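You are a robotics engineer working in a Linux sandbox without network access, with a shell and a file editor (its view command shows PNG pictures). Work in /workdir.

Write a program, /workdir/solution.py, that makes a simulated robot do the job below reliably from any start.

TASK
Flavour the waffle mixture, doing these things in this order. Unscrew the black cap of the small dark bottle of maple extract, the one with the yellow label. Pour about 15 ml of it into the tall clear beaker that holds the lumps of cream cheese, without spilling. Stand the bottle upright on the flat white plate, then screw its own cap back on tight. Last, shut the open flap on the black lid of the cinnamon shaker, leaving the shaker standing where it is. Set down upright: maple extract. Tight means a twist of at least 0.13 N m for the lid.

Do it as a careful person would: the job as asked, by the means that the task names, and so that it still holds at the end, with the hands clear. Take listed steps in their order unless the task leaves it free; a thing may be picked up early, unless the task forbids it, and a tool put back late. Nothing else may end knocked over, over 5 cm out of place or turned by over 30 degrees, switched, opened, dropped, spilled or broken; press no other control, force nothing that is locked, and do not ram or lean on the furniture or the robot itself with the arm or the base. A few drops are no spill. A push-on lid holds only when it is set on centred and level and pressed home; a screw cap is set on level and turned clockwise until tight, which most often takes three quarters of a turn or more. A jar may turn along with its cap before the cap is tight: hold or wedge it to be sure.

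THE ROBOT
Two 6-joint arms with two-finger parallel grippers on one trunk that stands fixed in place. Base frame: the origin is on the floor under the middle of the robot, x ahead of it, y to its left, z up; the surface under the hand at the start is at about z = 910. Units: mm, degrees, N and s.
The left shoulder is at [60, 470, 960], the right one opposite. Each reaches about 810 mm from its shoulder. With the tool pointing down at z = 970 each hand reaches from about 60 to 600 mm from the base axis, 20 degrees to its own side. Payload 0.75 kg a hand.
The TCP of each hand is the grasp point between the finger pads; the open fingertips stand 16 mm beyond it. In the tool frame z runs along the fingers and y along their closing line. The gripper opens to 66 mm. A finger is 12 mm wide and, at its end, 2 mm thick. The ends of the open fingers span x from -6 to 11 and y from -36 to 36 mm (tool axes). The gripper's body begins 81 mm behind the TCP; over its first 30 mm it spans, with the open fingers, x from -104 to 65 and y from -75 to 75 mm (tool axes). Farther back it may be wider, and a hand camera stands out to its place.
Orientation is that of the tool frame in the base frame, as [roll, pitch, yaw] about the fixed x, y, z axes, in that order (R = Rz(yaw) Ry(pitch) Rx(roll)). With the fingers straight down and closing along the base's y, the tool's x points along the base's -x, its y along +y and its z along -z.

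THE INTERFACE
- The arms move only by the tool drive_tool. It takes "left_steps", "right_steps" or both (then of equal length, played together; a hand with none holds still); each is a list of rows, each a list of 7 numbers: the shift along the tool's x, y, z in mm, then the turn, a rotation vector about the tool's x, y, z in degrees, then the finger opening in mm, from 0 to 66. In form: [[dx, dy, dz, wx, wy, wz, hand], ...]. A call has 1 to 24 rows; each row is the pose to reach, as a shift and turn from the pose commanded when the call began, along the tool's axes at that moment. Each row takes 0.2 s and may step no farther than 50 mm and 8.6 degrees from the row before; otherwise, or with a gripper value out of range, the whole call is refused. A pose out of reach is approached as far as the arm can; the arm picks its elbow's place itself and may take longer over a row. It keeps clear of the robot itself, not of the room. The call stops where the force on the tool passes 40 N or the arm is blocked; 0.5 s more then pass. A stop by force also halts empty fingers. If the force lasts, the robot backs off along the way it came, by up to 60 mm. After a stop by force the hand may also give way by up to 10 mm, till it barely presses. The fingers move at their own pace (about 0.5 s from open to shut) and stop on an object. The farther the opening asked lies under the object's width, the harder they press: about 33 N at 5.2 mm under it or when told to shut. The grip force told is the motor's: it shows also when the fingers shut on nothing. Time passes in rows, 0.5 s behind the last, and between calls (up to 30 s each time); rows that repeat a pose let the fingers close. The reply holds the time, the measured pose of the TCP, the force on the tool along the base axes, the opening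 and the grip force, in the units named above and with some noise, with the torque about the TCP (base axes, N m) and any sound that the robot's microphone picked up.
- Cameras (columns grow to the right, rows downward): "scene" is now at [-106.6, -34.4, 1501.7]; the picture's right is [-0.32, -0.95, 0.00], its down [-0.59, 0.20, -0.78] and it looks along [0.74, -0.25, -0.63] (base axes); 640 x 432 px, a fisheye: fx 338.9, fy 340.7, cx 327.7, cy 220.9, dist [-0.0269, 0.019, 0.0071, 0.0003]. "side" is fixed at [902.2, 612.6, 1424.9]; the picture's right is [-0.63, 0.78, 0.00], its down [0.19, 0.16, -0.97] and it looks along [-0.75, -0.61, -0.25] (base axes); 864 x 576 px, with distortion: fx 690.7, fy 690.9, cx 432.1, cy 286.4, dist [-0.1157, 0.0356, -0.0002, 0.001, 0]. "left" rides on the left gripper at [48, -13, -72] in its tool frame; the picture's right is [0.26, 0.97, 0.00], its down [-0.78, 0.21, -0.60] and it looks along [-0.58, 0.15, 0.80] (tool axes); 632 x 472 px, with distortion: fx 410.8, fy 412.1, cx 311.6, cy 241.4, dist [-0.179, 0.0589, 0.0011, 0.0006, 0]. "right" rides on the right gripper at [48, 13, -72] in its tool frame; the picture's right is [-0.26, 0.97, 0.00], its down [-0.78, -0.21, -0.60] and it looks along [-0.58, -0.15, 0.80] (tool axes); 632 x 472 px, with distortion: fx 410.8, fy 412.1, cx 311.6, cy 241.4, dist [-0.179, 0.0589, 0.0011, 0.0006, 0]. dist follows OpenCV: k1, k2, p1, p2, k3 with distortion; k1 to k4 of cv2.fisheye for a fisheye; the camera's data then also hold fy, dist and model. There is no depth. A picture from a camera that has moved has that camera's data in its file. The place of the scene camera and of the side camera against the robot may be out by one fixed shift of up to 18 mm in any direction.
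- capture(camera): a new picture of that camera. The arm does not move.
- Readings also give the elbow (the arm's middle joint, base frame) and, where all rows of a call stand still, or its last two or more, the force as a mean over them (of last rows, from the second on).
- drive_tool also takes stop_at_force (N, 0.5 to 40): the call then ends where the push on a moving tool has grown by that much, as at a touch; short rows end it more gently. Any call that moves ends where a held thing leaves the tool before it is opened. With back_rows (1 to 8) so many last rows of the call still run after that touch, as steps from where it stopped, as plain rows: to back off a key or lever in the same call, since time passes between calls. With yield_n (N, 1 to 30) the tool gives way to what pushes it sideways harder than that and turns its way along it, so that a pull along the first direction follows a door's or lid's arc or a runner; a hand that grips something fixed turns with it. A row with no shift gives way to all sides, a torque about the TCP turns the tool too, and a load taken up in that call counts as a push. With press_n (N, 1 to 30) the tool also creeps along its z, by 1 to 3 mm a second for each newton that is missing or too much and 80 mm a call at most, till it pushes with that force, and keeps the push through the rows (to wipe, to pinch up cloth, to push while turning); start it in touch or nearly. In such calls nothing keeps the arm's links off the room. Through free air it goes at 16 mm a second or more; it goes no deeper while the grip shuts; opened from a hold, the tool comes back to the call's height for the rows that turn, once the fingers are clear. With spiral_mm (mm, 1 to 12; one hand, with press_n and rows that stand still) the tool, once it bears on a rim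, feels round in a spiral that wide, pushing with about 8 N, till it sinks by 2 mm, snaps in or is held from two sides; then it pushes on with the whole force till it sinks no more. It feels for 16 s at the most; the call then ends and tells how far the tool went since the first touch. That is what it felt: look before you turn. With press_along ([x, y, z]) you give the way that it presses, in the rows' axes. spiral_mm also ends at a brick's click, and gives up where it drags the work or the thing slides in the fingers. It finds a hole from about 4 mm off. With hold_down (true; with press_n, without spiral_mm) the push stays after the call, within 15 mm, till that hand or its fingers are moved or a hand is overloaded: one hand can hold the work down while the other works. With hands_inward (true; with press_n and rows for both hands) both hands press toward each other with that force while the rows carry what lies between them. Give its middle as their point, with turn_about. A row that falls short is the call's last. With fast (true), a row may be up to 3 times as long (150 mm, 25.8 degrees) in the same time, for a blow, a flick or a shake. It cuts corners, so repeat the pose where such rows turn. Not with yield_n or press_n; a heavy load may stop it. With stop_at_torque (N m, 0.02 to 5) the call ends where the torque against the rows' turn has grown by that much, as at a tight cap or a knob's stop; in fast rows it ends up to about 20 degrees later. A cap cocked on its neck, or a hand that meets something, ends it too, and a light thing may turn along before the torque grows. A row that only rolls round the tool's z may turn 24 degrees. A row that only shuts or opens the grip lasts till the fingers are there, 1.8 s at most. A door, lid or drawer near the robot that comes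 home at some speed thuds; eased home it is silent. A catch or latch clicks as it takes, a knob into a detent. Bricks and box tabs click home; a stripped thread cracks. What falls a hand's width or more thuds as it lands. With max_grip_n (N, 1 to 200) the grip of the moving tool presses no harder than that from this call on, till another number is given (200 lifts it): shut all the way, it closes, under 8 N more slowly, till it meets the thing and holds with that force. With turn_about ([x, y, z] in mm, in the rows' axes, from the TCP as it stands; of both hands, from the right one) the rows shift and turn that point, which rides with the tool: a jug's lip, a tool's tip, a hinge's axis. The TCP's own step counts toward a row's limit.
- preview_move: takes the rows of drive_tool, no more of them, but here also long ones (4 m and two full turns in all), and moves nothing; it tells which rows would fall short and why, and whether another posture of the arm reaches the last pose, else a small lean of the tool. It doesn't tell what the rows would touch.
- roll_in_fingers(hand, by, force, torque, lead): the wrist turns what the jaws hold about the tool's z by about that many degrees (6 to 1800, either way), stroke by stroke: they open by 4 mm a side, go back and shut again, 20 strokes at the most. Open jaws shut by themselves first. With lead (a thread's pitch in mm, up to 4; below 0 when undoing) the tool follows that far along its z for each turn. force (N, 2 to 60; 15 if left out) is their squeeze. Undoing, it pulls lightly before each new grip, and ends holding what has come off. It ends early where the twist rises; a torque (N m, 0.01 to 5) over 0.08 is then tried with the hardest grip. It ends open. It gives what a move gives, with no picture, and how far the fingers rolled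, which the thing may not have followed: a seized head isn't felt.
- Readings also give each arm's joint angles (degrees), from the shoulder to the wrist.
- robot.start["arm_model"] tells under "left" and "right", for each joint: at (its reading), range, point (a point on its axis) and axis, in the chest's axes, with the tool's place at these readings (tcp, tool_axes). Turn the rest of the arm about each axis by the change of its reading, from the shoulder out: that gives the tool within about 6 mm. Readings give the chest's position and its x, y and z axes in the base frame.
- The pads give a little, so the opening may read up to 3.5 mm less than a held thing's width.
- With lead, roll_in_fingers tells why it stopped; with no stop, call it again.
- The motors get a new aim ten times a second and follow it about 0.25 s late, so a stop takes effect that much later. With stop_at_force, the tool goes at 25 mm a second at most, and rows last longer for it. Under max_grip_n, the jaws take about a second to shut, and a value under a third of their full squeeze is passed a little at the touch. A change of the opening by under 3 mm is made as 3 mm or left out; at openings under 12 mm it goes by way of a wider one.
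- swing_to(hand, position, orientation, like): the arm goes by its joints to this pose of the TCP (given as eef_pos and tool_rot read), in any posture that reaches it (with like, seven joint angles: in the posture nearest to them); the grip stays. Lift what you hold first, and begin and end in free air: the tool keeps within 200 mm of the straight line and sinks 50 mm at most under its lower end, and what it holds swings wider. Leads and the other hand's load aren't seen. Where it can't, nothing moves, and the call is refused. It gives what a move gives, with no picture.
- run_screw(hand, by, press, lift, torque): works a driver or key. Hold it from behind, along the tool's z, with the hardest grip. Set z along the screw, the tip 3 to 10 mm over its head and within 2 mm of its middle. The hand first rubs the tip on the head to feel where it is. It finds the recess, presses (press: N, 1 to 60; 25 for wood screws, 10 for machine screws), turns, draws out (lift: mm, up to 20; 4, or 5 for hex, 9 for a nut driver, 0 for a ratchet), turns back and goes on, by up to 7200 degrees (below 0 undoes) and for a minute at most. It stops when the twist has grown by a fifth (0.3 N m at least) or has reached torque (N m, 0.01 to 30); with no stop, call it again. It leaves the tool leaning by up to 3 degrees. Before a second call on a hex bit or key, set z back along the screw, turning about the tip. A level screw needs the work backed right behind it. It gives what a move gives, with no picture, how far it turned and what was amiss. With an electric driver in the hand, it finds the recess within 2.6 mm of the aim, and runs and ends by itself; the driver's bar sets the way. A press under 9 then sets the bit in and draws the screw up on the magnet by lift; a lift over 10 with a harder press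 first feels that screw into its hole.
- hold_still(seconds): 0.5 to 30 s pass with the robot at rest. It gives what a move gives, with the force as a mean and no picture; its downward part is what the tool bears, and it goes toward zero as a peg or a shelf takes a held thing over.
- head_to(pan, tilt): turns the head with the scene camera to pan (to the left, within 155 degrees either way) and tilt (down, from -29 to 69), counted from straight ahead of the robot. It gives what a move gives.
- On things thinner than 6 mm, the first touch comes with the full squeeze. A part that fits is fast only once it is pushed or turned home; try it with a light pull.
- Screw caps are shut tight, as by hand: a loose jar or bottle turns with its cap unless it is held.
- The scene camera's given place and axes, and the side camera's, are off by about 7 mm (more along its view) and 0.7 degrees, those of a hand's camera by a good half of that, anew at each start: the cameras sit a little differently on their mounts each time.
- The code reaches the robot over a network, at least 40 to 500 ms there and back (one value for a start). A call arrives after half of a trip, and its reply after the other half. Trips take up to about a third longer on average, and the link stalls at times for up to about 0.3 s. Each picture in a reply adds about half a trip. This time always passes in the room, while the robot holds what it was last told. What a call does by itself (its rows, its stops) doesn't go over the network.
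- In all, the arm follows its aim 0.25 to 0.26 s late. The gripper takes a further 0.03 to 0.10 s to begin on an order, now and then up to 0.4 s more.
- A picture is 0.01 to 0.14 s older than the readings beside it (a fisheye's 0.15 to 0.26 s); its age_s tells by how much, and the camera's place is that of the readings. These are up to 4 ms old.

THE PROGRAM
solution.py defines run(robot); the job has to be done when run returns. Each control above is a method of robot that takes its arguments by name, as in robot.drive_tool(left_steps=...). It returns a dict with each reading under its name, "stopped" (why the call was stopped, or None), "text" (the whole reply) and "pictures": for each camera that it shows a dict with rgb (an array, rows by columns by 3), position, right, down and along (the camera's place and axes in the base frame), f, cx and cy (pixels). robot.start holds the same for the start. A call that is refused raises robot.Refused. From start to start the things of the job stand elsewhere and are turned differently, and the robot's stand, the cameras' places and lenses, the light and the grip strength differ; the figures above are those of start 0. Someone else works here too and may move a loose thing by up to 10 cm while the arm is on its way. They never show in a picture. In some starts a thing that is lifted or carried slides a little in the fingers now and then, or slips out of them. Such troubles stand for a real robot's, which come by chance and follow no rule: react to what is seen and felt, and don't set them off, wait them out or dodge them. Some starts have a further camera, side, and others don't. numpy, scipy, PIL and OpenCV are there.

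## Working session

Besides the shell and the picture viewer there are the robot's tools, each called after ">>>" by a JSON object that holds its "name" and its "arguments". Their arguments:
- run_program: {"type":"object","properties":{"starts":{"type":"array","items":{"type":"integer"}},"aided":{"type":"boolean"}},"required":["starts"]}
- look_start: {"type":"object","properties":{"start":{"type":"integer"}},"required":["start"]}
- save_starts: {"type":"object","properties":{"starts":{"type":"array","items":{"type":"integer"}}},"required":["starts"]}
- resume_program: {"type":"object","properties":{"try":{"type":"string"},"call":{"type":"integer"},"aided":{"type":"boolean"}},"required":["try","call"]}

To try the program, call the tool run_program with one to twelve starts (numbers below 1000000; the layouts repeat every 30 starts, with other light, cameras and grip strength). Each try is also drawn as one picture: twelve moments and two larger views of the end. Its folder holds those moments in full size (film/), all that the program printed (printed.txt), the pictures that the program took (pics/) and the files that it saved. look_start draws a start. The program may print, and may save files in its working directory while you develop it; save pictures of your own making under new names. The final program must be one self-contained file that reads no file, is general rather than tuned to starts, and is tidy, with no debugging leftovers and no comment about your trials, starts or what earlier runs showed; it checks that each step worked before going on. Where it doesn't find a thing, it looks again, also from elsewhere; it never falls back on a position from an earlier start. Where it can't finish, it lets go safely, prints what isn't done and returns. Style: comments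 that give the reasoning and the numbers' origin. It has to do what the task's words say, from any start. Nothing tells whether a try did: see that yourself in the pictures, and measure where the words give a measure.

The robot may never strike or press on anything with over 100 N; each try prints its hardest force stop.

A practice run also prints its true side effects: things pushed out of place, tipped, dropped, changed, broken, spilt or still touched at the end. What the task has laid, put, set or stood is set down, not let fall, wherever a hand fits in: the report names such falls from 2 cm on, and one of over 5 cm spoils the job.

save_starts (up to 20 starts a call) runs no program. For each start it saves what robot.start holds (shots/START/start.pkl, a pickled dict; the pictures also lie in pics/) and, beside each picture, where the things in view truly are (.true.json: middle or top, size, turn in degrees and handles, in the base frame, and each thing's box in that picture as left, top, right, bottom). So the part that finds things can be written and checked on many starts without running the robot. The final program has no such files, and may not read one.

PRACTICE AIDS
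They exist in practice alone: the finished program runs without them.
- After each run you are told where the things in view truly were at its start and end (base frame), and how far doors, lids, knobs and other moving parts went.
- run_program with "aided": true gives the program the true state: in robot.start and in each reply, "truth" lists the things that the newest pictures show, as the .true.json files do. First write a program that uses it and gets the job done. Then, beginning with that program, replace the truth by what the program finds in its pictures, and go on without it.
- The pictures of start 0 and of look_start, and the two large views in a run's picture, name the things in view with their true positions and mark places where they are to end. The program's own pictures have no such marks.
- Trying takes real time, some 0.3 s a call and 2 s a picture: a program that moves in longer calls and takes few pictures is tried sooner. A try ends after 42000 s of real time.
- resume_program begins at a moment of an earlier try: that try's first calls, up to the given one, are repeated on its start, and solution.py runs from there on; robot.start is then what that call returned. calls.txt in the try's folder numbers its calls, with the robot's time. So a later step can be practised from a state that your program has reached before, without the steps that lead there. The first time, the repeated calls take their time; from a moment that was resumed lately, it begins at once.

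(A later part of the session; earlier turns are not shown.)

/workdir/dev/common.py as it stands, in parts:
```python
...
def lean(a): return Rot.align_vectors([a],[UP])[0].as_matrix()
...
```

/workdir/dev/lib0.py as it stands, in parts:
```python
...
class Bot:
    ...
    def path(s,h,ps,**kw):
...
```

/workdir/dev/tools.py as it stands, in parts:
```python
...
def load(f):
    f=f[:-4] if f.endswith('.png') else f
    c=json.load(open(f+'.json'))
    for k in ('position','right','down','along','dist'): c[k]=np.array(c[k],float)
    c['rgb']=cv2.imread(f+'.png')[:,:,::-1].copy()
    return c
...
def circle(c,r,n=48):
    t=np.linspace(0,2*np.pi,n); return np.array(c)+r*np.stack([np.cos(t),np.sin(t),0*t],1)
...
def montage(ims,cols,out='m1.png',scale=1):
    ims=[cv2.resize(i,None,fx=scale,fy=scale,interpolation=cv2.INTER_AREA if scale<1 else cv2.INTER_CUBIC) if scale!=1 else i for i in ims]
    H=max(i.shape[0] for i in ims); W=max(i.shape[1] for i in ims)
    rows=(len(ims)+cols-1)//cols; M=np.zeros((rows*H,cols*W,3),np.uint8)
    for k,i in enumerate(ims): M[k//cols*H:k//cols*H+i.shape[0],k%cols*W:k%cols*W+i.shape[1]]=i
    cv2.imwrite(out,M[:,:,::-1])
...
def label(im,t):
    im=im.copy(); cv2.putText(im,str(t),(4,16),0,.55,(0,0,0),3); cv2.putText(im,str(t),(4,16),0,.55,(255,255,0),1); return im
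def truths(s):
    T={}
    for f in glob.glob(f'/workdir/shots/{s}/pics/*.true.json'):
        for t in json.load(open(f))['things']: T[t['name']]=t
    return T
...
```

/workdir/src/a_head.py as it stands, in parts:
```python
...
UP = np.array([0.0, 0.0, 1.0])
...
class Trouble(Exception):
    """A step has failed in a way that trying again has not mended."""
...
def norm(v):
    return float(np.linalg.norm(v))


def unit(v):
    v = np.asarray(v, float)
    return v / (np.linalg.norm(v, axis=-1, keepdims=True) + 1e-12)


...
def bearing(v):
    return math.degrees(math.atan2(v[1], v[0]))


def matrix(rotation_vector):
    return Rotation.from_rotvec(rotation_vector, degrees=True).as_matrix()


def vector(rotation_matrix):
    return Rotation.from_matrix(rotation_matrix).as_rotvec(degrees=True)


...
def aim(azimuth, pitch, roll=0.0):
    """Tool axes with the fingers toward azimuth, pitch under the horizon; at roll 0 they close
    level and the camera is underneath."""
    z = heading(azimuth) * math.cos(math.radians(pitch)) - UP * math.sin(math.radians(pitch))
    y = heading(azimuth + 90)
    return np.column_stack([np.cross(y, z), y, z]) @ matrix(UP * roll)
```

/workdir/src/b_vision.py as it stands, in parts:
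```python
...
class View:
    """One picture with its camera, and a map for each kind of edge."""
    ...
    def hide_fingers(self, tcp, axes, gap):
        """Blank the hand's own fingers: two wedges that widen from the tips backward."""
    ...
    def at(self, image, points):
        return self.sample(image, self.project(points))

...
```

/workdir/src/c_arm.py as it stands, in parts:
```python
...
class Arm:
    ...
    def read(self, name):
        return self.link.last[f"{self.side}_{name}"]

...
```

View /workdir/start0/pics/000_scene.png

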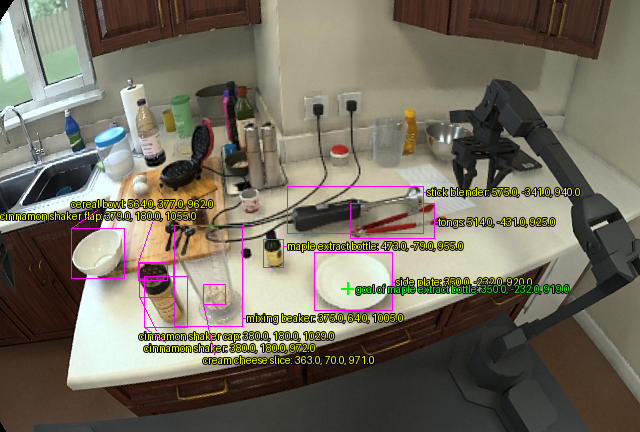

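View /workdir/start0/pics/000_side.png

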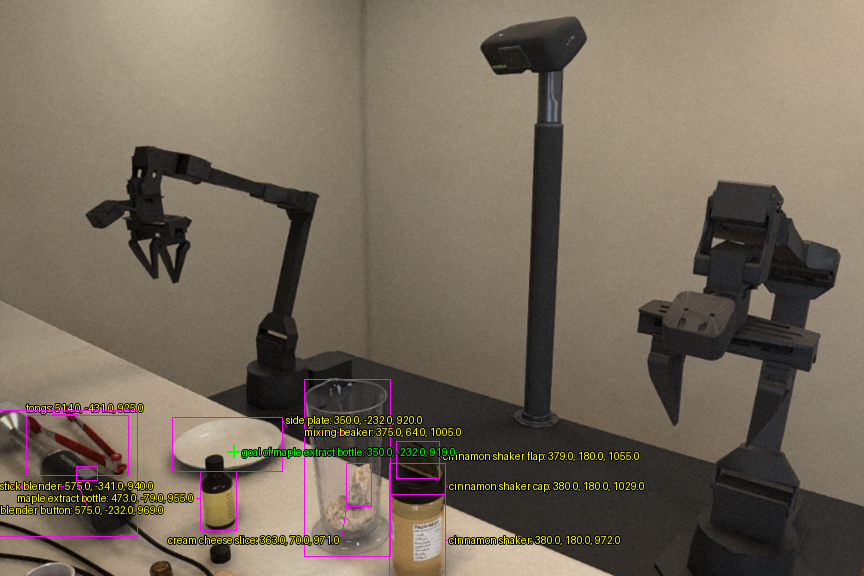

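```bash
cd /workdir; for i in 4 5 6 7 8 9 10 11; do echo "=== e$i"; cat dev/e$i.py; done | cut -c1-260
```

```text
=== e4
def run(robot):
    b=Bot(robot); b.gap={'left':0,'right':0}
    h='right'
    b.cmd_to(h,b.cmd[h][0]+UP*30)
    P=np.array([265,-170,1100.]); R=tool_R(azim(h,P),90)
    b.go(h,P,R,it=0); P[2]=960; b.go(h,P,R,it=1); P[2]=929; b.go(h,P,R,it=1,v=10); pic(b,h); tb(b)
    b.cmd_to(h,b.cmd[h][0],gap=66,tail=2); b.cmd_to(h,b.cmd[h][0]+UP*40);pic(b,h); tb(b); b.cmd_to(h,b.cmd[h][0]+UP*120)
    K=np.array([424,46,0.]); az=azim(h,K)
    b.go(h,K-hdir(az)*210+UP*1080,tool_R(az,48),it=1); b.show(h); pic(b,h)
    h='left'
    p,R=b.cmd[h]; b.cmd_to(h,p+UP*170,v=25)
    az=azim(h,K); P=K+hdir(az-90)*70+UP*1165; az=azim(h,P); R=tool_R(az,0)
    b.go(h,P+UP*20,R,v=25,it=0); b.go(h,P,R,it=1); b.show(h); pic(b,h); pic(b,'right'); tb(b)
    Rc=b.cmd[h][1]
    for ang in (40,50,55,60,65,70,75,80,85,90,95,100,105):
        r=b.cmd_to(h,b.cmd[h][0],Rc@rot(UP,-ang),w=4,tail=5); extra(r) if r['text'].count('\n')>21 else 0
        pic(b,'right'); print(ang,r['clock'],r['left_joint angles'][4:],b.truth['maple extract bottle']['tilt'],b.truth['maple extract bottle']['centre'])
        if ang in (80,95): b.call('capture',camera='side'); b.call('capture',camera='scene'); pic(b,'left')
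    tb(b); b.tr('mixing beaker'); print(list(b.truth))
    dump()
=== e5
def run(robot):
    b=Bot(robot); b.gap={'left':0,'right':66}
    h='left'
    p,R=b.cmd[h]; 
    b.cmd_to(h,p+[-90,-30,0]); b.cmd_to(h,b.cmd[h][0]-UP*110)
    Rc=b.cmd[h][1]
    b.cmd_to(h,b.cmd[h][0],Rc@rot(UP,-75),w=6)
    for ang in (90,105,130,165):
        r=b.cmd_to(h,b.cmd[h][0],Rc@rot(UP,-ang),w=3,tail=10); pic(b,'right')
    b.call('hold_still',seconds=8); pic(b,'right'); b.call('capture',camera='side'); tb(b)
=== e6
def run(robot):
    b=Bot(robot); b.gap={'left':66,'right':0}
    h='right'; P=np.array([327,-289,1040.]); R=tool_R(azim(h,P),90)@rot(UP,-60)
    b.go(h,P,R,it=1); print(rel(b))
    P[2]=1020; b.go(h,P,R,it=1); print(rel(b)); b.show(h)
    r=b.cmd_to(h,b.cmd[h][0],tail=8,press_n=5); print(rel(b)); b.show(h); extra(r); pic(b,h)
    for k in range(6):
        r=b.cmd_to(h,b.cmd[h][0],b.cmd[h][1]@rot(UP,25),w=4,press_n=10 if k<3 else 25); print(rel(b)); b.show(h)
    dump()
=== e7
def run(robot):
    b=Bot(robot); b.gap={'left':66,'right':0}; print('arm_model' in robot.start)
    h='right'; K=kin(b,h)
    b.cmd_to(h,b.cmd[h][0],gap=50,tail=2)
    p=np.array([325,-289,917.]); R=tool_R(azim(h,p),90)@rot(UP,-60)
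    for hh in (115,92):
        b.go(h,p+UP*hh,R,it=1) if hh>100 else None
        p,a,q,_=locate(pic(b,h),BOTTLE,p,UP,RINGS); print(p,a*57.3,q)
        b.go(h,p+a*92,lean(a)@R,it=2)
    b.show(h); b.cmd_to(h,b.cmd[h][0],gap=0,tail=2); print(rel(b))
    for k in range(6):
        r=b.cmd_to(h,b.cmd[h][0]-UP*(5 if k else 0),tail=2); q=joints(b,h); qc,_=K.ik(*b.cmd[h],q)
        print('dq',qc-q,'q',q,r['right_mean force'],r['right_wrist_torque'],b.pose(h)[0],rv(b.pose(h)[1]@R.T),rel(b)[:50])
        if r['right_force'][2]>30: break
    dump()
=== e8
def run(robot):
    b=Bot(robot); b.gap={'left':66,'right':0}
    h='right'; K=kin(b,h)
    for k in range(9):
        dz=np.clip((35-b.last['right_force'][2])/1.8,-2,7)
        if k==0: b.cmd_to(h,b.cmd[h][0]-UP*0)
        r=b.cmd_to(h,b.cmd[h][0]-UP*dz,b.cmd[h][1]@rot(UP,24),w=6); 
        print(round(dz,1),r['right_force'],r['right_wrist_torque'],b.pose(h)[0],b.pose(h)[1][:2,2]*57.3,rel(b)[:-26])
    pic(b,h)
    dump()
=== e9
OPEN=[(0,0),(18,0),(20,2),(20,58),(19,62.5),(16,66.5),(11,72),(8.5,74),(8.5,91),(0,91)]
CAP=[(0,0),(11.5,0),(11.5,18),(0,18)]
def run(robot):
    b=Bot(robot); b.gap={'left':0,'right':66}
    h='right'
    b.cmd_to(h,b.cmd[h][0]+UP*60)
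    S=np.array([230,-50,1085.]); P=np.array([260,-200,1150.])
    b.go(h,P,tool_R(azim(h,P),90),it=0)
    h='left'; p=S-UP*92; az=azim(h,S); R=tool_R(az,0)
    b.go(h,p+UP*200,R,it=0,v=25); b.go(h,p+UP*30,R,it=1,v=25); b.show(h)
    pp,a,q,_=locate(pic(b,h),OPEN,b.pose(h)[0]-UP*30,UP,RINGS); print(pp,a*57.3,q); tb(b)
    h='right'; az=azim(h,S); u=hdir(az); R=tool_R(az,90)
    b.go(h,p-u*20+UP*160,R,it=1)
    for d,hh in ((10,125),(0,93)):
        p,a,q,_=locate(pic(b,h),OPEN,p,UP,RINGS); print(p,a*57.3,q); tb(b)
        b.go(h,p-u*d+a*hh,R,it=2)
    pic(b,h)
    b.cmd_to(h,b.cmd[h][0],gap=0,tail=3); b.show(h,'grip'); pic(b,h); tb(b)
    h='left'; b.cmd_to(h,b.cmd[h][0],gap=66,tail=2); b.cmd_to(h,b.cmd[h][0]-b.cmd[h][1][:,2]*100); pic(b,h); tb(b)
    h='right'; P=np.array([327,-289,1085.]); R=tool_R(azim(h,P),90)
    b.go(h,P,R,it=0,v=25); P[2]=1030; b.go(h,P,R,it=1,v=25); pic(b,h); tb(b)
    for k in range(6):
        b.cmd_to(h,b.cmd[h][0]-UP*5,tail=2); b.show(h); pic(b,h); tb(b)
    b.cmd_to(h,b.cmd[h][0],gap=66,tail=2); b.show(h); b.cmd_to(h,b.cmd[h][0]+UP*50); pic(b,h); tb(b)
    dump()
=== e10
OPEN=[(0,0),(18,0),(20,2),(20,58),(19,62.5),(16,66.5),(11,72),(9,74),(9,91),(0,91)]
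CAP=[(0,0),(11.5,0),(11.5,18),(0,18)]
def run(robot):
    b=Bot(robot); b.gap={'left':66,'right':66}
    h='right'; 
    B=np.array([327,-288,925.])
    B,a,q,_=locate(pic(b,h),OPEN,B,UP,RINGS); print(B,a*57.3,q)
    p=np.array([265,-170,912.]); R=tool_R(azim(h,p),90); u=hdir(azim(h,p))
    b.go(h,p+UP*150,R,it=0)
    b.go(h,p+UP*80-u*20,R,it=1)
    for hh in (40,17):
        p,a,q,_=locate(pic(b,h),CAP,p,UP,sig_a=.5); print(p,a*57.3,q)
        b.go(h,p+UP*hh,R,it=2)
    b.cmd_to(h,b.cmd[h][0],gap=0,tail=3); b.show(h,'grip'); pic(b,h); tb(b)
    b.cmd_to(h,b.cmd[h][0]+UP*150,v=25)
    R=tool_R(azim(h,B),90)@rot(UP,-160); 
    b.go(h,B+UP*135,R,it=2)
    P,Rm=b.pose(h)
    c=pic(b,h); cp,a,q,_=fit(c,CAP,P-UP*17,UP,Ls=(10,8,6,4,3,2)); print('cap in hand',Rm.T@(cp-P),Rm.T@a*57.3,q)
    B,a,q,_=locate(c,OPEN,B,UP,RINGS); print(B,a*57.3,q); tb(b)
    off=cp-P
    b.go(h,B+UP*97-off,R,it=2); c=pic(b,h); tb(b)
    for k in range(6):
        b.cmd_to(h,b.cmd[h][0]-UP*5,tail=2); b.show(h); pic(b,h); tb(b)
    dump()
=== e11
OPEN=[(0,0),(18,0),(20,2),(20,58),(19,62.5),(16,66.5),(11,72),(9,74),(9,91),(0,91)]
CAP=[(0,0),(11.5,0),(11.5,18),(0,18)]
def run(robot):
    b=Bot(robot); b.gap={'left':66,'right':0}
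    h='right'; K=kin(b,h)
    B=np.array([333,-287,921.]); P,Rm=b.pose(h); R=tool_R(azim(h,B),90)@rot(UP,-160)
    b.go(h,P,R,it=1)
    P,Rm=b.pose(h)
    c=pic(b,h); cp,a,q,_=fit(c,CAP,P-UP*17,UP,Ls=(10,8,6,4,3,2)); print('cap in hand',Rm.T@(cp-P),Rm.T@a*57.3,q)
    B,a,q,_=locate(c,OPEN,B,UP,RINGS); M=B+a*91; print(M,a*57.3,q); off=cp-P
    for d in ((0,0),(2,0),(0,2),(-2,0),(0,-2),(3.5,0),(0,-3.5)):
        T=M+UP*8-off+np.r_[d,0]
        b.go(h,T+UP*10,R,it=0); b.go(h,T,R,it=3,tol=.6); q=K.ik(*b.pose(h),joints(b,h))[0]; qc=K.ik(*b.cmd[h],q)[0]
        pic(b,h); L,Bt=b.truth['lid']['centre'],b.truth['maple extract bottle']['centre']
        print(d,'err',b.pose(h)[0]-T,'dq',qc-q,'true',np.array(L)-Bt)
        b.cmd_to(h,b.cmd[h][0]-UP*22,v=3,tail=1); pic(b,h); L,Bt=b.truth['lid']['centre'],b.truth['maple extract bottle']['centre']
        print('     down',b.pose(h)[0]-T,b.last['right_force'],'true',np.array(L)-Bt,Bt,b.truth['lid']['tilt'])
        b.cmd_to(h,b.cmd[h][0]+UP*40,v=5); c=pic(b,h); P,Rm=b.pose(h)
        cp,a,q,_=fit(c,CAP,P+off,UP,Ls=(6,4,3,2)); off=cp-P
        B,a,q2,_=fit(c,OPEN,B,UP,RINGS,Ls=(15,10,6,4,3,2)); M=B+a*91; print('     ',M,a*57.3,round(q2,2),off,round(q,2),b.truth['maple extract bottle']['centre'])
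    dump()
```

```bash
cd /workdir; cat runs/020_start5/printed.txt; cat runs/020_start11/printed.txt; ls runs/020_start5; cat runs/009_start5/calls.txt | tail -5; cat dev/e3.py | cut -c1-220
```

```text
[26.57  4.03 88.92 -0.   87.08 -0.04] [-0.33  0.18  0.64 -0.    0.58 -0.06]
0 [0.4  1.01 1.17 1.25 1.47 1.59 1.82 1.9  1.89 1.63 1.39 1.08 0.67 0.66 0.38 0.24 0.05] [ 0.05  0.54  0.18 -0.    0.09 -0.17]
2 [0.26 1.32 1.5  1.6  1.57 1.84 1.96 2.31 2.29 2.18 1.99 1.62 1.42 1.12 1.04 0.86 0.42] [ 0.07  0.64  0.42 -0.    0.24 -0.06]
4 [0.44 1.08 1.21 1.21 1.31 1.28 1.66 1.88 1.88 1.92 1.8  1.49 1.08 0.86 0.68 0.62 0.51] [ 0.03  0.63  0.26 -0.    0.51 -0.1 ]
1 [0.62 1.26 1.3  1.46 1.56 2.02 2.04 2.03 2.03 2.05 2.09 2.05 2.05 2.06 2.01 1.99 1.76] [-0.1   1.76  0.31 -0.11  0.13 -0.23]
[ 0.08  0.04 -0.16 -0.3   0.23  0.37] [ 0.1 -0.5  0.6]
[-0.21  0.11  0.03 -0.1   0.16  0.07] [ 0.3 -1.8 -0.9]
[-0.25 -0.03 -0.   -0.2   0.13 -0.06] [ 0.6 -2.3  0.2]
[-0.13  0.13 -0.04 -0.3   0.1   0.06] [ 0.8 -1.7 -0.7]
[-0.25  0.14  0.03  0.    0.23 -0.08] [ 0.1 -1.8 -1.1]
[26.56  4.09 88.83 -0.   87.13 -0.06] [-0.35  0.07  0.75  0.1   0.48  0.22]
0 [0.33 1.24 1.37 1.5  1.59 1.72 1.85 2.01 1.92 1.62 1.35 1.04 0.74 0.66 0.56 0.28 0.2 ] [ 0.2   0.55  0.2  -0.1   0.15 -0.03]
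2 [0.39 0.95 1.42 1.4  1.7  2.06 2.04 2.24 2.32 2.23 1.98 1.69 1.05 1.04 0.94 0.81 0.48] [ 0.02  0.67  0.48 -0.1   0.25  0.09]
4 [0.53 0.75 0.97 1.06 1.27 1.39 1.6  1.81 1.93 1.95 1.86 1.24 0.97 0.7  0.59 0.63 0.43] [ 0.    0.69  0.28 -0.1   0.43  0.08]
1 [0.68 1.31 1.31 1.5  1.68 1.73 2.11 2.12 2.15 2.2  2.2  2.19 2.17 2.17 2.14 2.1  1.93] [-0.01  1.93  0.34 -0.1   0.03  0.07]
[-0.26  0.12 -0.11 -0.1   0.39  0.02] [ 0.2 -2.2 -0.2]
[-0.24  0.01 -0.07 -0.1   0.26 -0.06] [ 0.3 -2.   0.3]
[-0.03  0.28 -0.21 -0.3   0.33  0.25] [ 0.6 -1.1 -0.8]
[-0.21  0.29 -0.29 -0.2   0.4   0.07] [ 1.  -1.8 -0.4]
[-0.1   0.25 -0.21 -0.2   0.45 -0.02] [ 0.2 -1.4 -0.6]
calls.txt
film
film.png
pics
printed.txt
solution.py
101 138.3 s capture
102 140.8 s drive_tool
103 141.2 s capture
104 143.7 s drive_tool
105 144.2 s capture
def run(robot):
    b=Bot(robot); h='right'
    B=np.array(b.truth['maple extract bottle']['centre']); p=B-UP*45; a=UP
    az=azim(h,B); u=hdir(az)
    R=tool_R(az,90)
    b.go(h,p-u*60+UP*200,R,it=1)
    for d,hh in ((20,140),(0,92)):
        p,a,q,_=locate(pic(b,h),BOTTLE,p,UP,RINGS); print(p,a*57.3,q)
        b.go(h,p-u*d+a*hh,lean(a)@R,it=2)
    b.cmd_to(h,b.cmd[h][0],gap=0,tail=3); b.show(h,'grip'); pic(b,h); tb(b)
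    b.cmd_to(h,b.cmd[h][0]+UP*70,v=15)
    S=np.array([230,-50,1085.])
    b.go(h,S,tool_R(azim(h,S),90)@rot(UP,160),v=25); b.show(h,'station')
    p=S-UP*92; h='left'; az=azim(h,S); u=hdir(az); R=tool_R(az,0)
    swing(b,h,p-u*150+UP*200,R,[67,-30,150,0,-50,0])
    b.go(h,p-u*100+UP*30,R,it=1)
    for d in (50,0):
        p,a,q,_=locate(pic(b,h),BOTTLE,p,UP,RINGS); print(p,a*57.3,q); tb(b)
        assert q>.4
        b.go(h,p-u*d+a*30,lean(a)@R,it=2); b.show(h)
    pic(b,h)
    b.cmd_to(h,b.cmd[h][0],gap=0,tail=3); b.show(h,'grip'); pic(b,h); b.call('capture',camera='side'); tb(b)
    h='right'
    for k in range(10):
        r=b.cmd_to(h,b.cmd[h][0]+UP*(0 if k<1 else .3),b.cmd[h][1]@rot(UP,-30),w=8); print(r['right_joint angles'][6],r['right_wrist_torque'][2],r['right_eef_pos'],r['left_eef_pos'],r['right_force']); extra(r) if 'sound'
        b.call('capture',camera='left'); tb(b)
    r=b.cmd_to(h,b.cmd[h][0]+UP*30,v=3); extra(r); b.show(h); b.show('left'); pic(b,'left'); pic(b,'right'); tb(b)
    dump()
```

```bash
cd /workdir; cat > dev/t9.py <<'E'
import sys; sys.path.insert(0,'/workdir/dev')
from tools import *
exec(open('/workdir/src/a_head.py').read()+open('/workdir/src/b_vision.py').read())
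ims=[]
for s in range(0,20):
    v=View(load(f'/workdir/shots/{s}/pics/000_scene')); T=truths(s)
    X,Y=np.meshgrid(np.arange(700,150,-4.),np.arange(100,-700,-4.),indexing='ij')
    G=np.stack([X,Y,0*X+910],-1)
    im=np.clip(np.nan_to_num(v.at(v.rgb,G))*200,0,255).astype(np.uint8)
    im=cv2.resize(im,None,fx=1.5,fy=1.5)
    for r in (250,480): cv2.circle(im,(int((100+470)/4*1.5),int((700-60)/4*1.5)),int(r/4*1.5),(0,255,0),1)
    ims.append(label(im,s))
montage(ims,5,'/workdir/m1.png')
E
python3 dev/t9.py
```

```text
(no output)
```

View /workdir/m1.png

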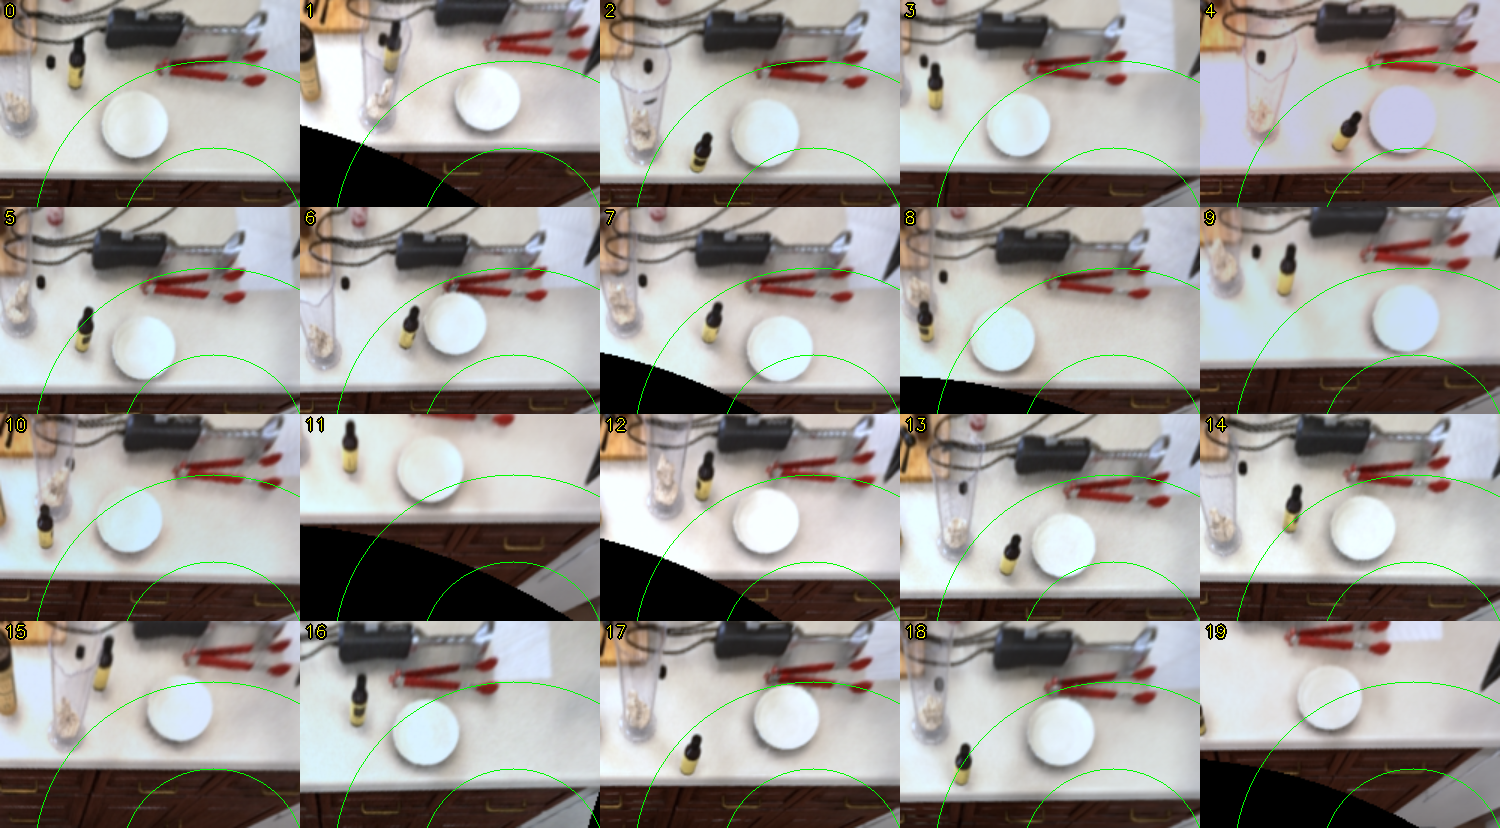

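```bash
cd /workdir; cat > src/c_arm.py <<'E'

# -------------------------------------------------------------------------------------- arms

JOINTS = [0, 1, 3, 4, 5, 6]  # of the seven readings, the third is a joint that these arms lack
OPEN = 66.0
# Spheres (x, y, z, radius) in tool axes round the given gripper body, its camera and the wrist.
HAND = [(0, -52, -101, 25), (0, 52, -101, 25), (0, 0, -105, 30), (-42, 0, -108, 30),
        (-76, 0, -108, 32), (50, 0, -92, 30), (0, 0, -145, 45), (0, 0, -195, 45)]


class Link:
    """The robot, with its newest readings kept at hand."""

    def __init__(self, robot):
        self.robot, self.last = robot, robot.start

    def call(self, name, **arguments):
        reply = getattr(self.robot, name)(**arguments)
        if "clock" in reply:
            self.last = reply
        return reply

    def look(self, camera):
        return View(self.call("capture", camera=camera)["pictures"][camera])


class Arm:
    """One arm. It is commanded in its joints, through rows that follow the joints' path, so that
    the wrist's roll and the elbow never take a surprising way round."""

    def __init__(self, link, side):
        self.link, self.side = link, side
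        model = link.robot.start["arm_model"][side]
        chest = np.array(link.last["chest position"], float)
        chest_axes = np.array(link.last["chest axes"], float)
        self.zero = np.array(model["at"], float)[JOINTS]
        self.limits = np.array(model["range"], float)[JOINTS]
        self.pivots = chest + np.array(model["point"], float)[JOINTS] @ chest_axes
        self.hinges = unit(np.array(model["axis"], float)[JOINTS] @ chest_axes)
        self.tool = (chest + np.array(model["tcp"], float) @ chest_axes,
                     Rotation.from_matrix((np.array(model["tool_axes"], float) @ chest_axes).T).as_matrix())
        self.shoulder = self.pivots[1]
        self.order = self.joints  # the joint angles last commanded
        # By how much the order has to lead each joint as its angle falls (row 0) or grows
        # (row 1). Only the shoulder, lifting the arm, sticks by much; the rest is learnt.
        self.lead = np.array([[-0.2, -1.5, -0.3, 0, -0.2, 0], [0.2, 0, 0, 0, 0, 0]])
        self.opening = OPEN  # as last commanded
        self.load = []  # spheres like HAND, round what the fingers hold

    def read(self, name):
        return self.link.last[f"{self.side}_{name}"]

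    @property
    def tcp(self):
        return np.array(self.read("eef_pos"), float)

    @property
    def axes(self):
        return Rotation.from_euler("xyz", self.read("tool_rot"), degrees=True).as_matrix()

    @property
    def gap(self):
        return self.read("finger_gap")

    @property
    def joints(self):
        """The joint readings, sharpened by the tool's reading, which is the steadier."""
        return self.solve(self.tcp, self.axes, np.array(self.read("joint angles"))[JOINTS], 2, 40)[0]

    def azimuth(self, point):
        return bearing(point - self.shoulder)

    def look(self):
        view = self.link.look(self.side)
        view.hide_fingers(self.tcp, self.axes, self.gap)
        return view

    def forward(self, joints):
        """The tool's place and axes, and each joint's pivot and hinge, for one posture or many."""
        steps = matrix((self.hinges * (joints - self.zero)[..., None]).reshape(-1, 3))
        steps = np.moveaxis(steps.reshape(joints.shape + (3, 3)), -3, 0)
        turn, shift, pivots, hinges = np.eye(3), 0.0, [], []
        for pivot, hinge, step in zip(self.pivots, self.hinges, steps):
            shift = shift + turn @ pivot
            turn = turn @ step
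            pivots.append(shift + 0 * turn[..., 0])
            hinges.append(turn @ hinge)
            shift = shift - turn @ pivot
        return turn @ self.tool[0] + shift, turn @ self.tool[1], np.stack(pivots, -2), np.stack(hinges, -2)

    def solve(self, tcp, axes, joints, rounds=40, damping=4, lever=200, free=1):
        """Damped least squares from the given joints, of which only the free ones move.
        A radian of the tool's turn counts as lever mm; 200 is the hand's length."""
        for _ in range(rounds):
            place, turn, pivots, hinges = self.forward(joints)
            error = np.r_[tcp - place, lever * np.radians(vector(axes @ turn.T))]
            if norm(error) < 0.02:
                break
            slopes = np.vstack([np.cross(hinges, place - pivots).T, lever * hinges.T]) * free
            step = np.degrees(slopes.T @ np.linalg.solve(slopes @ slopes.T + damping ** 2 * np.eye(6), error))
            joints = joints + step / max(1, np.abs(step).max() / 20)
        return joints, norm(error)

    def posture(self, tcp, axes, near=None):
        """Elbow-up joint angles for a pose, with the wrist nearest to near's; None if out of reach."""
        near = self.order if near is None else near
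        wrist = tcp - 200 * axes[:, 2]
        turn = self.zero[0] + self.hinges[0, 2] * self.azimuth(wrist)
        joints, error = self.solve(tcp, axes, np.array([turn, 0, 95, 0, near[4], near[5]]))
        if abs(joints[5]) > 174:
            joints[5] -= math.copysign(360, joints[5])
        # The elbow is straight at 11 degrees; near that the arm cannot correct its sag.
        usable = (np.all((joints > self.limits[:, 0] + 1) & (joints < self.limits[:, 1] - 1))
                  and joints[2] > 24 and abs(joints[3]) < 80)
        return joints if error < 0.5 and usable else None

    def needed(self, tcp, axes, near=None):
        joints = self.posture(tcp, axes, near)
        if joints is None:
            raise Trouble(f"the {self.side} hand cannot reach {np.round(tcp).tolist()}")
        return joints

    def clearance(self, joints, obstacles):
        """Least distance of forearm, hand and load from upright cylinders (x, y, radius, top)."""
        tcp, axes, pivots, _ = self.forward(np.atleast_2d(joints))
        fingers = [(2, side * (self.gap / 2 + 0.8 * radius - 4), z, radius) for side in (-1, 1)
                   for z, radius in ((8, 10), (-14, 14), (-40, 18), (-66, 22))]
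        local = np.array(fingers + HAND + self.load, float)
        forearm = [pivots[:, [4]] + share * (pivots[:, [2]] - pivots[:, [4]]) for share in (0.2, 0.4, 0.6)]
        centres = np.concatenate([tcp[:, None] + local[:, :3] @ axes.transpose(0, 2, 1), *forearm], 1)
        obstacles = np.array(obstacles, float)
        aside = np.linalg.norm(centres[..., None, :2] - obstacles[:, :2], axis=-1) - obstacles[:, 2]
        above = centres[..., None, 2] - obstacles[:, 3]
        distance = np.where((aside > 0) & (above > 0), np.hypot(aside, above), np.maximum(aside, above))
        return (distance.min(-1) - np.r_[local[:, 3], 45, 45, 45]).min(-1)

    def drive(self, *waypoints, speed=150.0, turn=40.0, rest=0, **options):
        """Command a path through joint waypoints; speed in mm/s, turn in degrees/s."""
        path = [self.order]
        for goal in waypoints:
            places, turns = self.forward(np.linspace(path[-1], goal, 9))[:2]
            seconds = 8 * max(np.linalg.norm(np.diff(places, axis=0), axis=1).max() / speed,
                              np.linalg.norm(vector(turns[:-1].transpose(0, 2, 1) @ turns[1:]), axis=1).max() / turn)
            path += list(np.linspace(path[-1], goal, max(1, math.ceil(seconds / 0.2)) + 1)[1:])
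        path = np.array(path[1:] + [path[-1]] * rest)
        for first in range(0, len(path), 24):
            tcp, axes = self.forward(self.order)[:2]
            places, turns = self.forward(path[first:first + 24])[:2]
            rows = np.column_stack([(places - tcp) @ axes, vector(axes.T @ turns), np.full(len(places), self.opening)])
            reply = self.link.call("drive_tool", **{f"{self.side}_steps": rows.tolist()}, **options)
            self.order = path[first:first + 24][-1]
            if reply["stopped"] or "out of reach" in reply["text"]:
                self.order = self.joints
                return False
        return True

    def move(self, *waypoints, **how):
        """Drive through free air, with the order leading each joint by what its friction needs."""
        now = self.joints
        change = waypoints[-1] - (now, *waypoints)[-2]
        way, moving = ((change > 0).astype(int), np.arange(6)), np.abs(change) > 0.02
        lead = np.where(moving, self.lead[way], self.order - now)
        if not self.drive(*(joints + lead for joints in waypoints), **how):
            raise Trouble(f"the {self.side} arm was stopped on its way")
        self.lead[way] += moving * np.clip(self.order - self.joints - self.lead[way], -0.6, 0.6)

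    def swing(self, joints):
        """For moves that straighten the wrist on the way, where rows would stall."""
        tcp, axes = self.forward(joints)[:2]
        reply = self.link.call("swing_to", hand=self.side, position=tcp.tolist(),
                               orientation=Rotation.from_matrix(axes).as_euler("xyz", degrees=True).tolist(),
                               like=np.insert(joints, 2, 0).tolist())
        self.order = self.joints if reply["stopped"] else np.array(joints)
        if reply["stopped"]:
            raise Trouble(f"the {self.side} arm was stopped on its way")

    def go(self, tcp, axes, within=4.0, **how):
        """Along a straight line to a pose nearby, and on to within so many mm of it."""
        start, joints, goal = self.tcp, self.joints, self.needed(tcp, axes)
        shares = np.linspace(0, 1, 2 + int(norm(tcp - start) / 60))[1:]
        on_way = joints + shares[:, None] * (goal - joints)
        self.move(*(self.solve(start + share * (tcp - start), self.forward(guess)[1], guess)[0]
                    for share, guess in zip(shares, on_way)), **how)
        self.trim(tcp, axes, within)

    def trim(self, tcp, axes, within):
        """The shoulder sticks too much for small steps, so these are left to the other joints and
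        the last millimetres to the wrist, at the cost of a slight lean."""
        for _ in range(5):
            miss = tcp - self.tcp
            if norm(miss[:2]) < within and abs(miss[2]) < max(within, 2):
                break
            if norm(miss) > 5:
                self.move(self.solve(tcp, axes, self.joints)[0])
            else:
                arm = norm(miss[:2]) > 2.5 or abs(miss[2]) > max(within, 2)
                self.move(self.solve(tcp, axes, self.joints, 3, lever=40, free=[arm, 0, arm, 1, 1, 1])[0])

    def travel(self, goal, obstacles, speed=150.0):
        """To a posture, 35 mm clear of everything where the two ends leave that much: the places
        of things and the hand's own are each good to about 15 mm."""
        def judge(vias):
            points = np.array([self.joints_now, *vias, goal])
            path = np.concatenate([np.linspace(a, b, 16) for a, b in zip(points, points[1:])])
            clear = self.clearance(path, obstacles)
            strides = np.linalg.norm(np.diff(self.forward(path)[0], axis=0), axis=1)
            lawful = np.all((points > self.limits[:, 0] + 1) & (points < self.limits[:, 1] - 1))
            cost = strides @ (1 + np.maximum(35 - clear[1:], 0) ** 2 / 20)
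            return (cost if lawful and np.all(vias[:, 2] > 24) else np.inf), clear

        self.joints_now = self.joints
        vias = np.linspace(self.joints_now, goal, 4)[1:3]
        cost, clear = judge(vias)
        enough = min(35, clear[0], clear[-1])
        if clear.min() < enough - 1:
            random = np.random.default_rng(0)
            for spread in np.geomspace(25, 2, 300):
                # The wrist undoes what shoulder and elbow add to the pitch, so a load stays upright.
                a, b, c = random.normal(0, spread, (3, 2)) * (random.random(2) < 0.7)
                other = vias + np.column_stack([a, b, c, 0 * a, -b - c, 0 * a])
                if (verdict := judge(other))[0] < cost:
                    vias, (cost, clear) = other, verdict
        if clear.min() < min(15, enough - 5):
            raise Trouble(f"the {self.side} hand finds no clear way")
        if self.joints_now[4] * goal[4] > 0:
            self.move(*vias, goal, speed=speed)
        else:
            for joints in (*vias, goal) if cost > judge(np.linspace(self.joints_now, goal, 4)[1:3])[0] + 1 else [goal]:
                self.swing(joints)

    def shift(self, offset, roll=0.0, **how):
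        """Change the order as it stands, with no regard to friction: for moves in contact."""
        tcp, axes = self.forward(self.order)[:2]
        return self.drive(self.solve(tcp + offset, axes, self.order)[0] + self.rolled(roll), **how)

    def rolled(self, angle):
        """The change of the joints that rolls the tool about its z."""
        return np.r_[np.zeros(5), angle * np.sign(self.hinges[5] @ self.tool[1][:, 2])]

    def roll_to(self, joint_angle):
        self.drive(np.r_[self.order[:5], joint_angle], turn=110)

    def lower(self, most, step=3.0):
        """Go on downward till something bears the hand, which then falls behind its order.
        5 mm behind are about 6 N, and more than a free joint's scatter."""
        height = self.tcp[2]
        for ordered in np.arange(step, most + 5 + step, step):
            self.shift(-UP * step)
            behind = ordered - (height - self.tcp[2])
            if behind > 5:
                self.shift(UP * (behind - 2))
                return True
        return False

    def set_fingers(self, opening):
        self.opening = opening
        self.drive(self.order, rest=2)
        if opening:
            self.load = []

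    def holds(self, width):
        """The pads give, so the reading is up to 3.5 mm short; the rest is for a slanted grip."""
        return width - 6 < self.gap < width + 2
E
python3 - <<'E'
import re
s=open('/workdir/src/c_arm.py').read()
old=s[s.index("        def judge(vias):"):s.index("    def shift(self")]
new='''        start = self.joints

        def judge(vias):
            points = np.array([start, *vias, goal])
            path = np.concatenate([np.linspace(a, b, 16) for a, b in zip(points, points[1:])])
            clear = self.clearance(path, obstacles)
            strides = np.linalg.norm(np.diff(self.forward(path)[0], axis=0), axis=1)
            lawful = np.all((vias > self.limits[:, 0] + 1) & (vias < self.limits[:, 1] - 1) & (vias[:, [2]] > 24))
            return strides @ (1 + np.maximum(35 - clear[1:], 0) ** 2 / 20) if lawful else np.inf, clear

        vias = np.linspace(start, goal, 4)[1:3]
        cost, clear = judge(vias)
        enough = min(35, clear[0], clear[-1])
        direct = clear.min() > enough - 1
        random = np.random.default_rng(0)
        for spread in [] if direct else np.geomspace(25, 2, 300):
            # The wrist undoes what shoulder and elbow add to the pitch, so a load stays upright.
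            a, b, c = random.normal(0, spread, (3, 2)) * (random.random(2) < 0.7)
            other = vias + np.column_stack([a, b, c, 0 * a, -b - c, 0 * a])
            if (verdict := judge(other))[0] < cost:
                vias, (cost, clear) = other, verdict
        if clear.min() < min(15, enough - 5):
            raise Trouble(f"the {self.side} hand finds no clear way")
        route = [goal] if direct else [*vias, goal]
        if all(start[4] * joints[4] > 0 for joints in route):
            self.move(*route, speed=speed)
        else:
            for joints in route:
                self.swing(joints)

'''
open('/workdir/src/c_arm.py','w').write(s.replace(old,new))
E
cat > dev/fake.py <<'E'
import sys,pickle; sys.path.insert(0,'/workdir/dev')
from tools import *
import glob as _g
def source(): return ''.join(open(f).read() for f in sorted(_g.glob('/workdir/src/[a-z]_*.py')))
exec(source())
np.set_printoptions(precision=1,suppress=True,linewidth=200)
class Fake:
    def __init__(s,n): s.start=pickle.load(open(f'/workdir/shots/{n}/start.pkl','rb'))
E
cat > dev/t10.py <<'E'
exec(open('/workdir/dev/fake.py').read())
import time
L=Link(Fake(0)); a=Arm(L,'right'); l=Arm(L,'left')
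print(a.forward(a.order)[0],a.tcp, a.rolled(1), l.rolled(1))
t=time.time(); q=a.needed(np.array([400,-100,1000.]),aim(47,90)); print(q,time.time()-t)
t=time.time(); print(a.clearance(np.linspace(a.order,q,48),[(450,0,58,1100)]),time.time()-t)
print(a.needed(np.array([110,-40,1085.]),aim(83,90,160)), l.needed(np.array([110,-40,1023.]),aim(-84,0),np.array([0,0,0,0,-45,0])),l.needed(np.array([100,60,1023.]),aim(-84,0),np.array([0,0,0,0,-45,0])))
for z in (925,1000,1050,1100,1150): print(z,max(r for r in range(400,620,4) if a.posture(np.array([60+r,-470,z]),aim(0,90)) is not None))
E
python3 dev/t10.py
```

```text
[ 300.5 -470.1 1158.4] [ 300.5 -470.1 1158.4] [0. 0. 0. 0. 0. 1.] [ 0.  0.  0.  0.  0. -1.]
[47.4 30.4 57.5  0.  92.2  0.4] 0.0016226768493652344
[388.8 382.9 376.8 370.6 364.2 357.6 350.9 344.1 337.1 329.9 322.7 315.2 307.7 300.  292.1 284.2 276.1 267.9 259.6 251.1 242.6 234.  225.2 216.4 207.6 198.6 189.5 180.3 171.1 161.8 152.5 143.2 133.9
 123.9 112.7 101.5  90.1  78.7  67.2  55.7  44.1  32.5  20.9   9.5  -1.6 -11.6 -18.5 -24. ] 0.0006551742553710938
[ 83.4  15.5  64.6   0.   99.9 160.3] [ 84.7  10.  127.8   0.9 -47.7  -0.6] [ 84.8  -5.  148.4   1.  -53.4  -0.6]
925 576
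1000 552
1050 524
1100 496
1150 456
```

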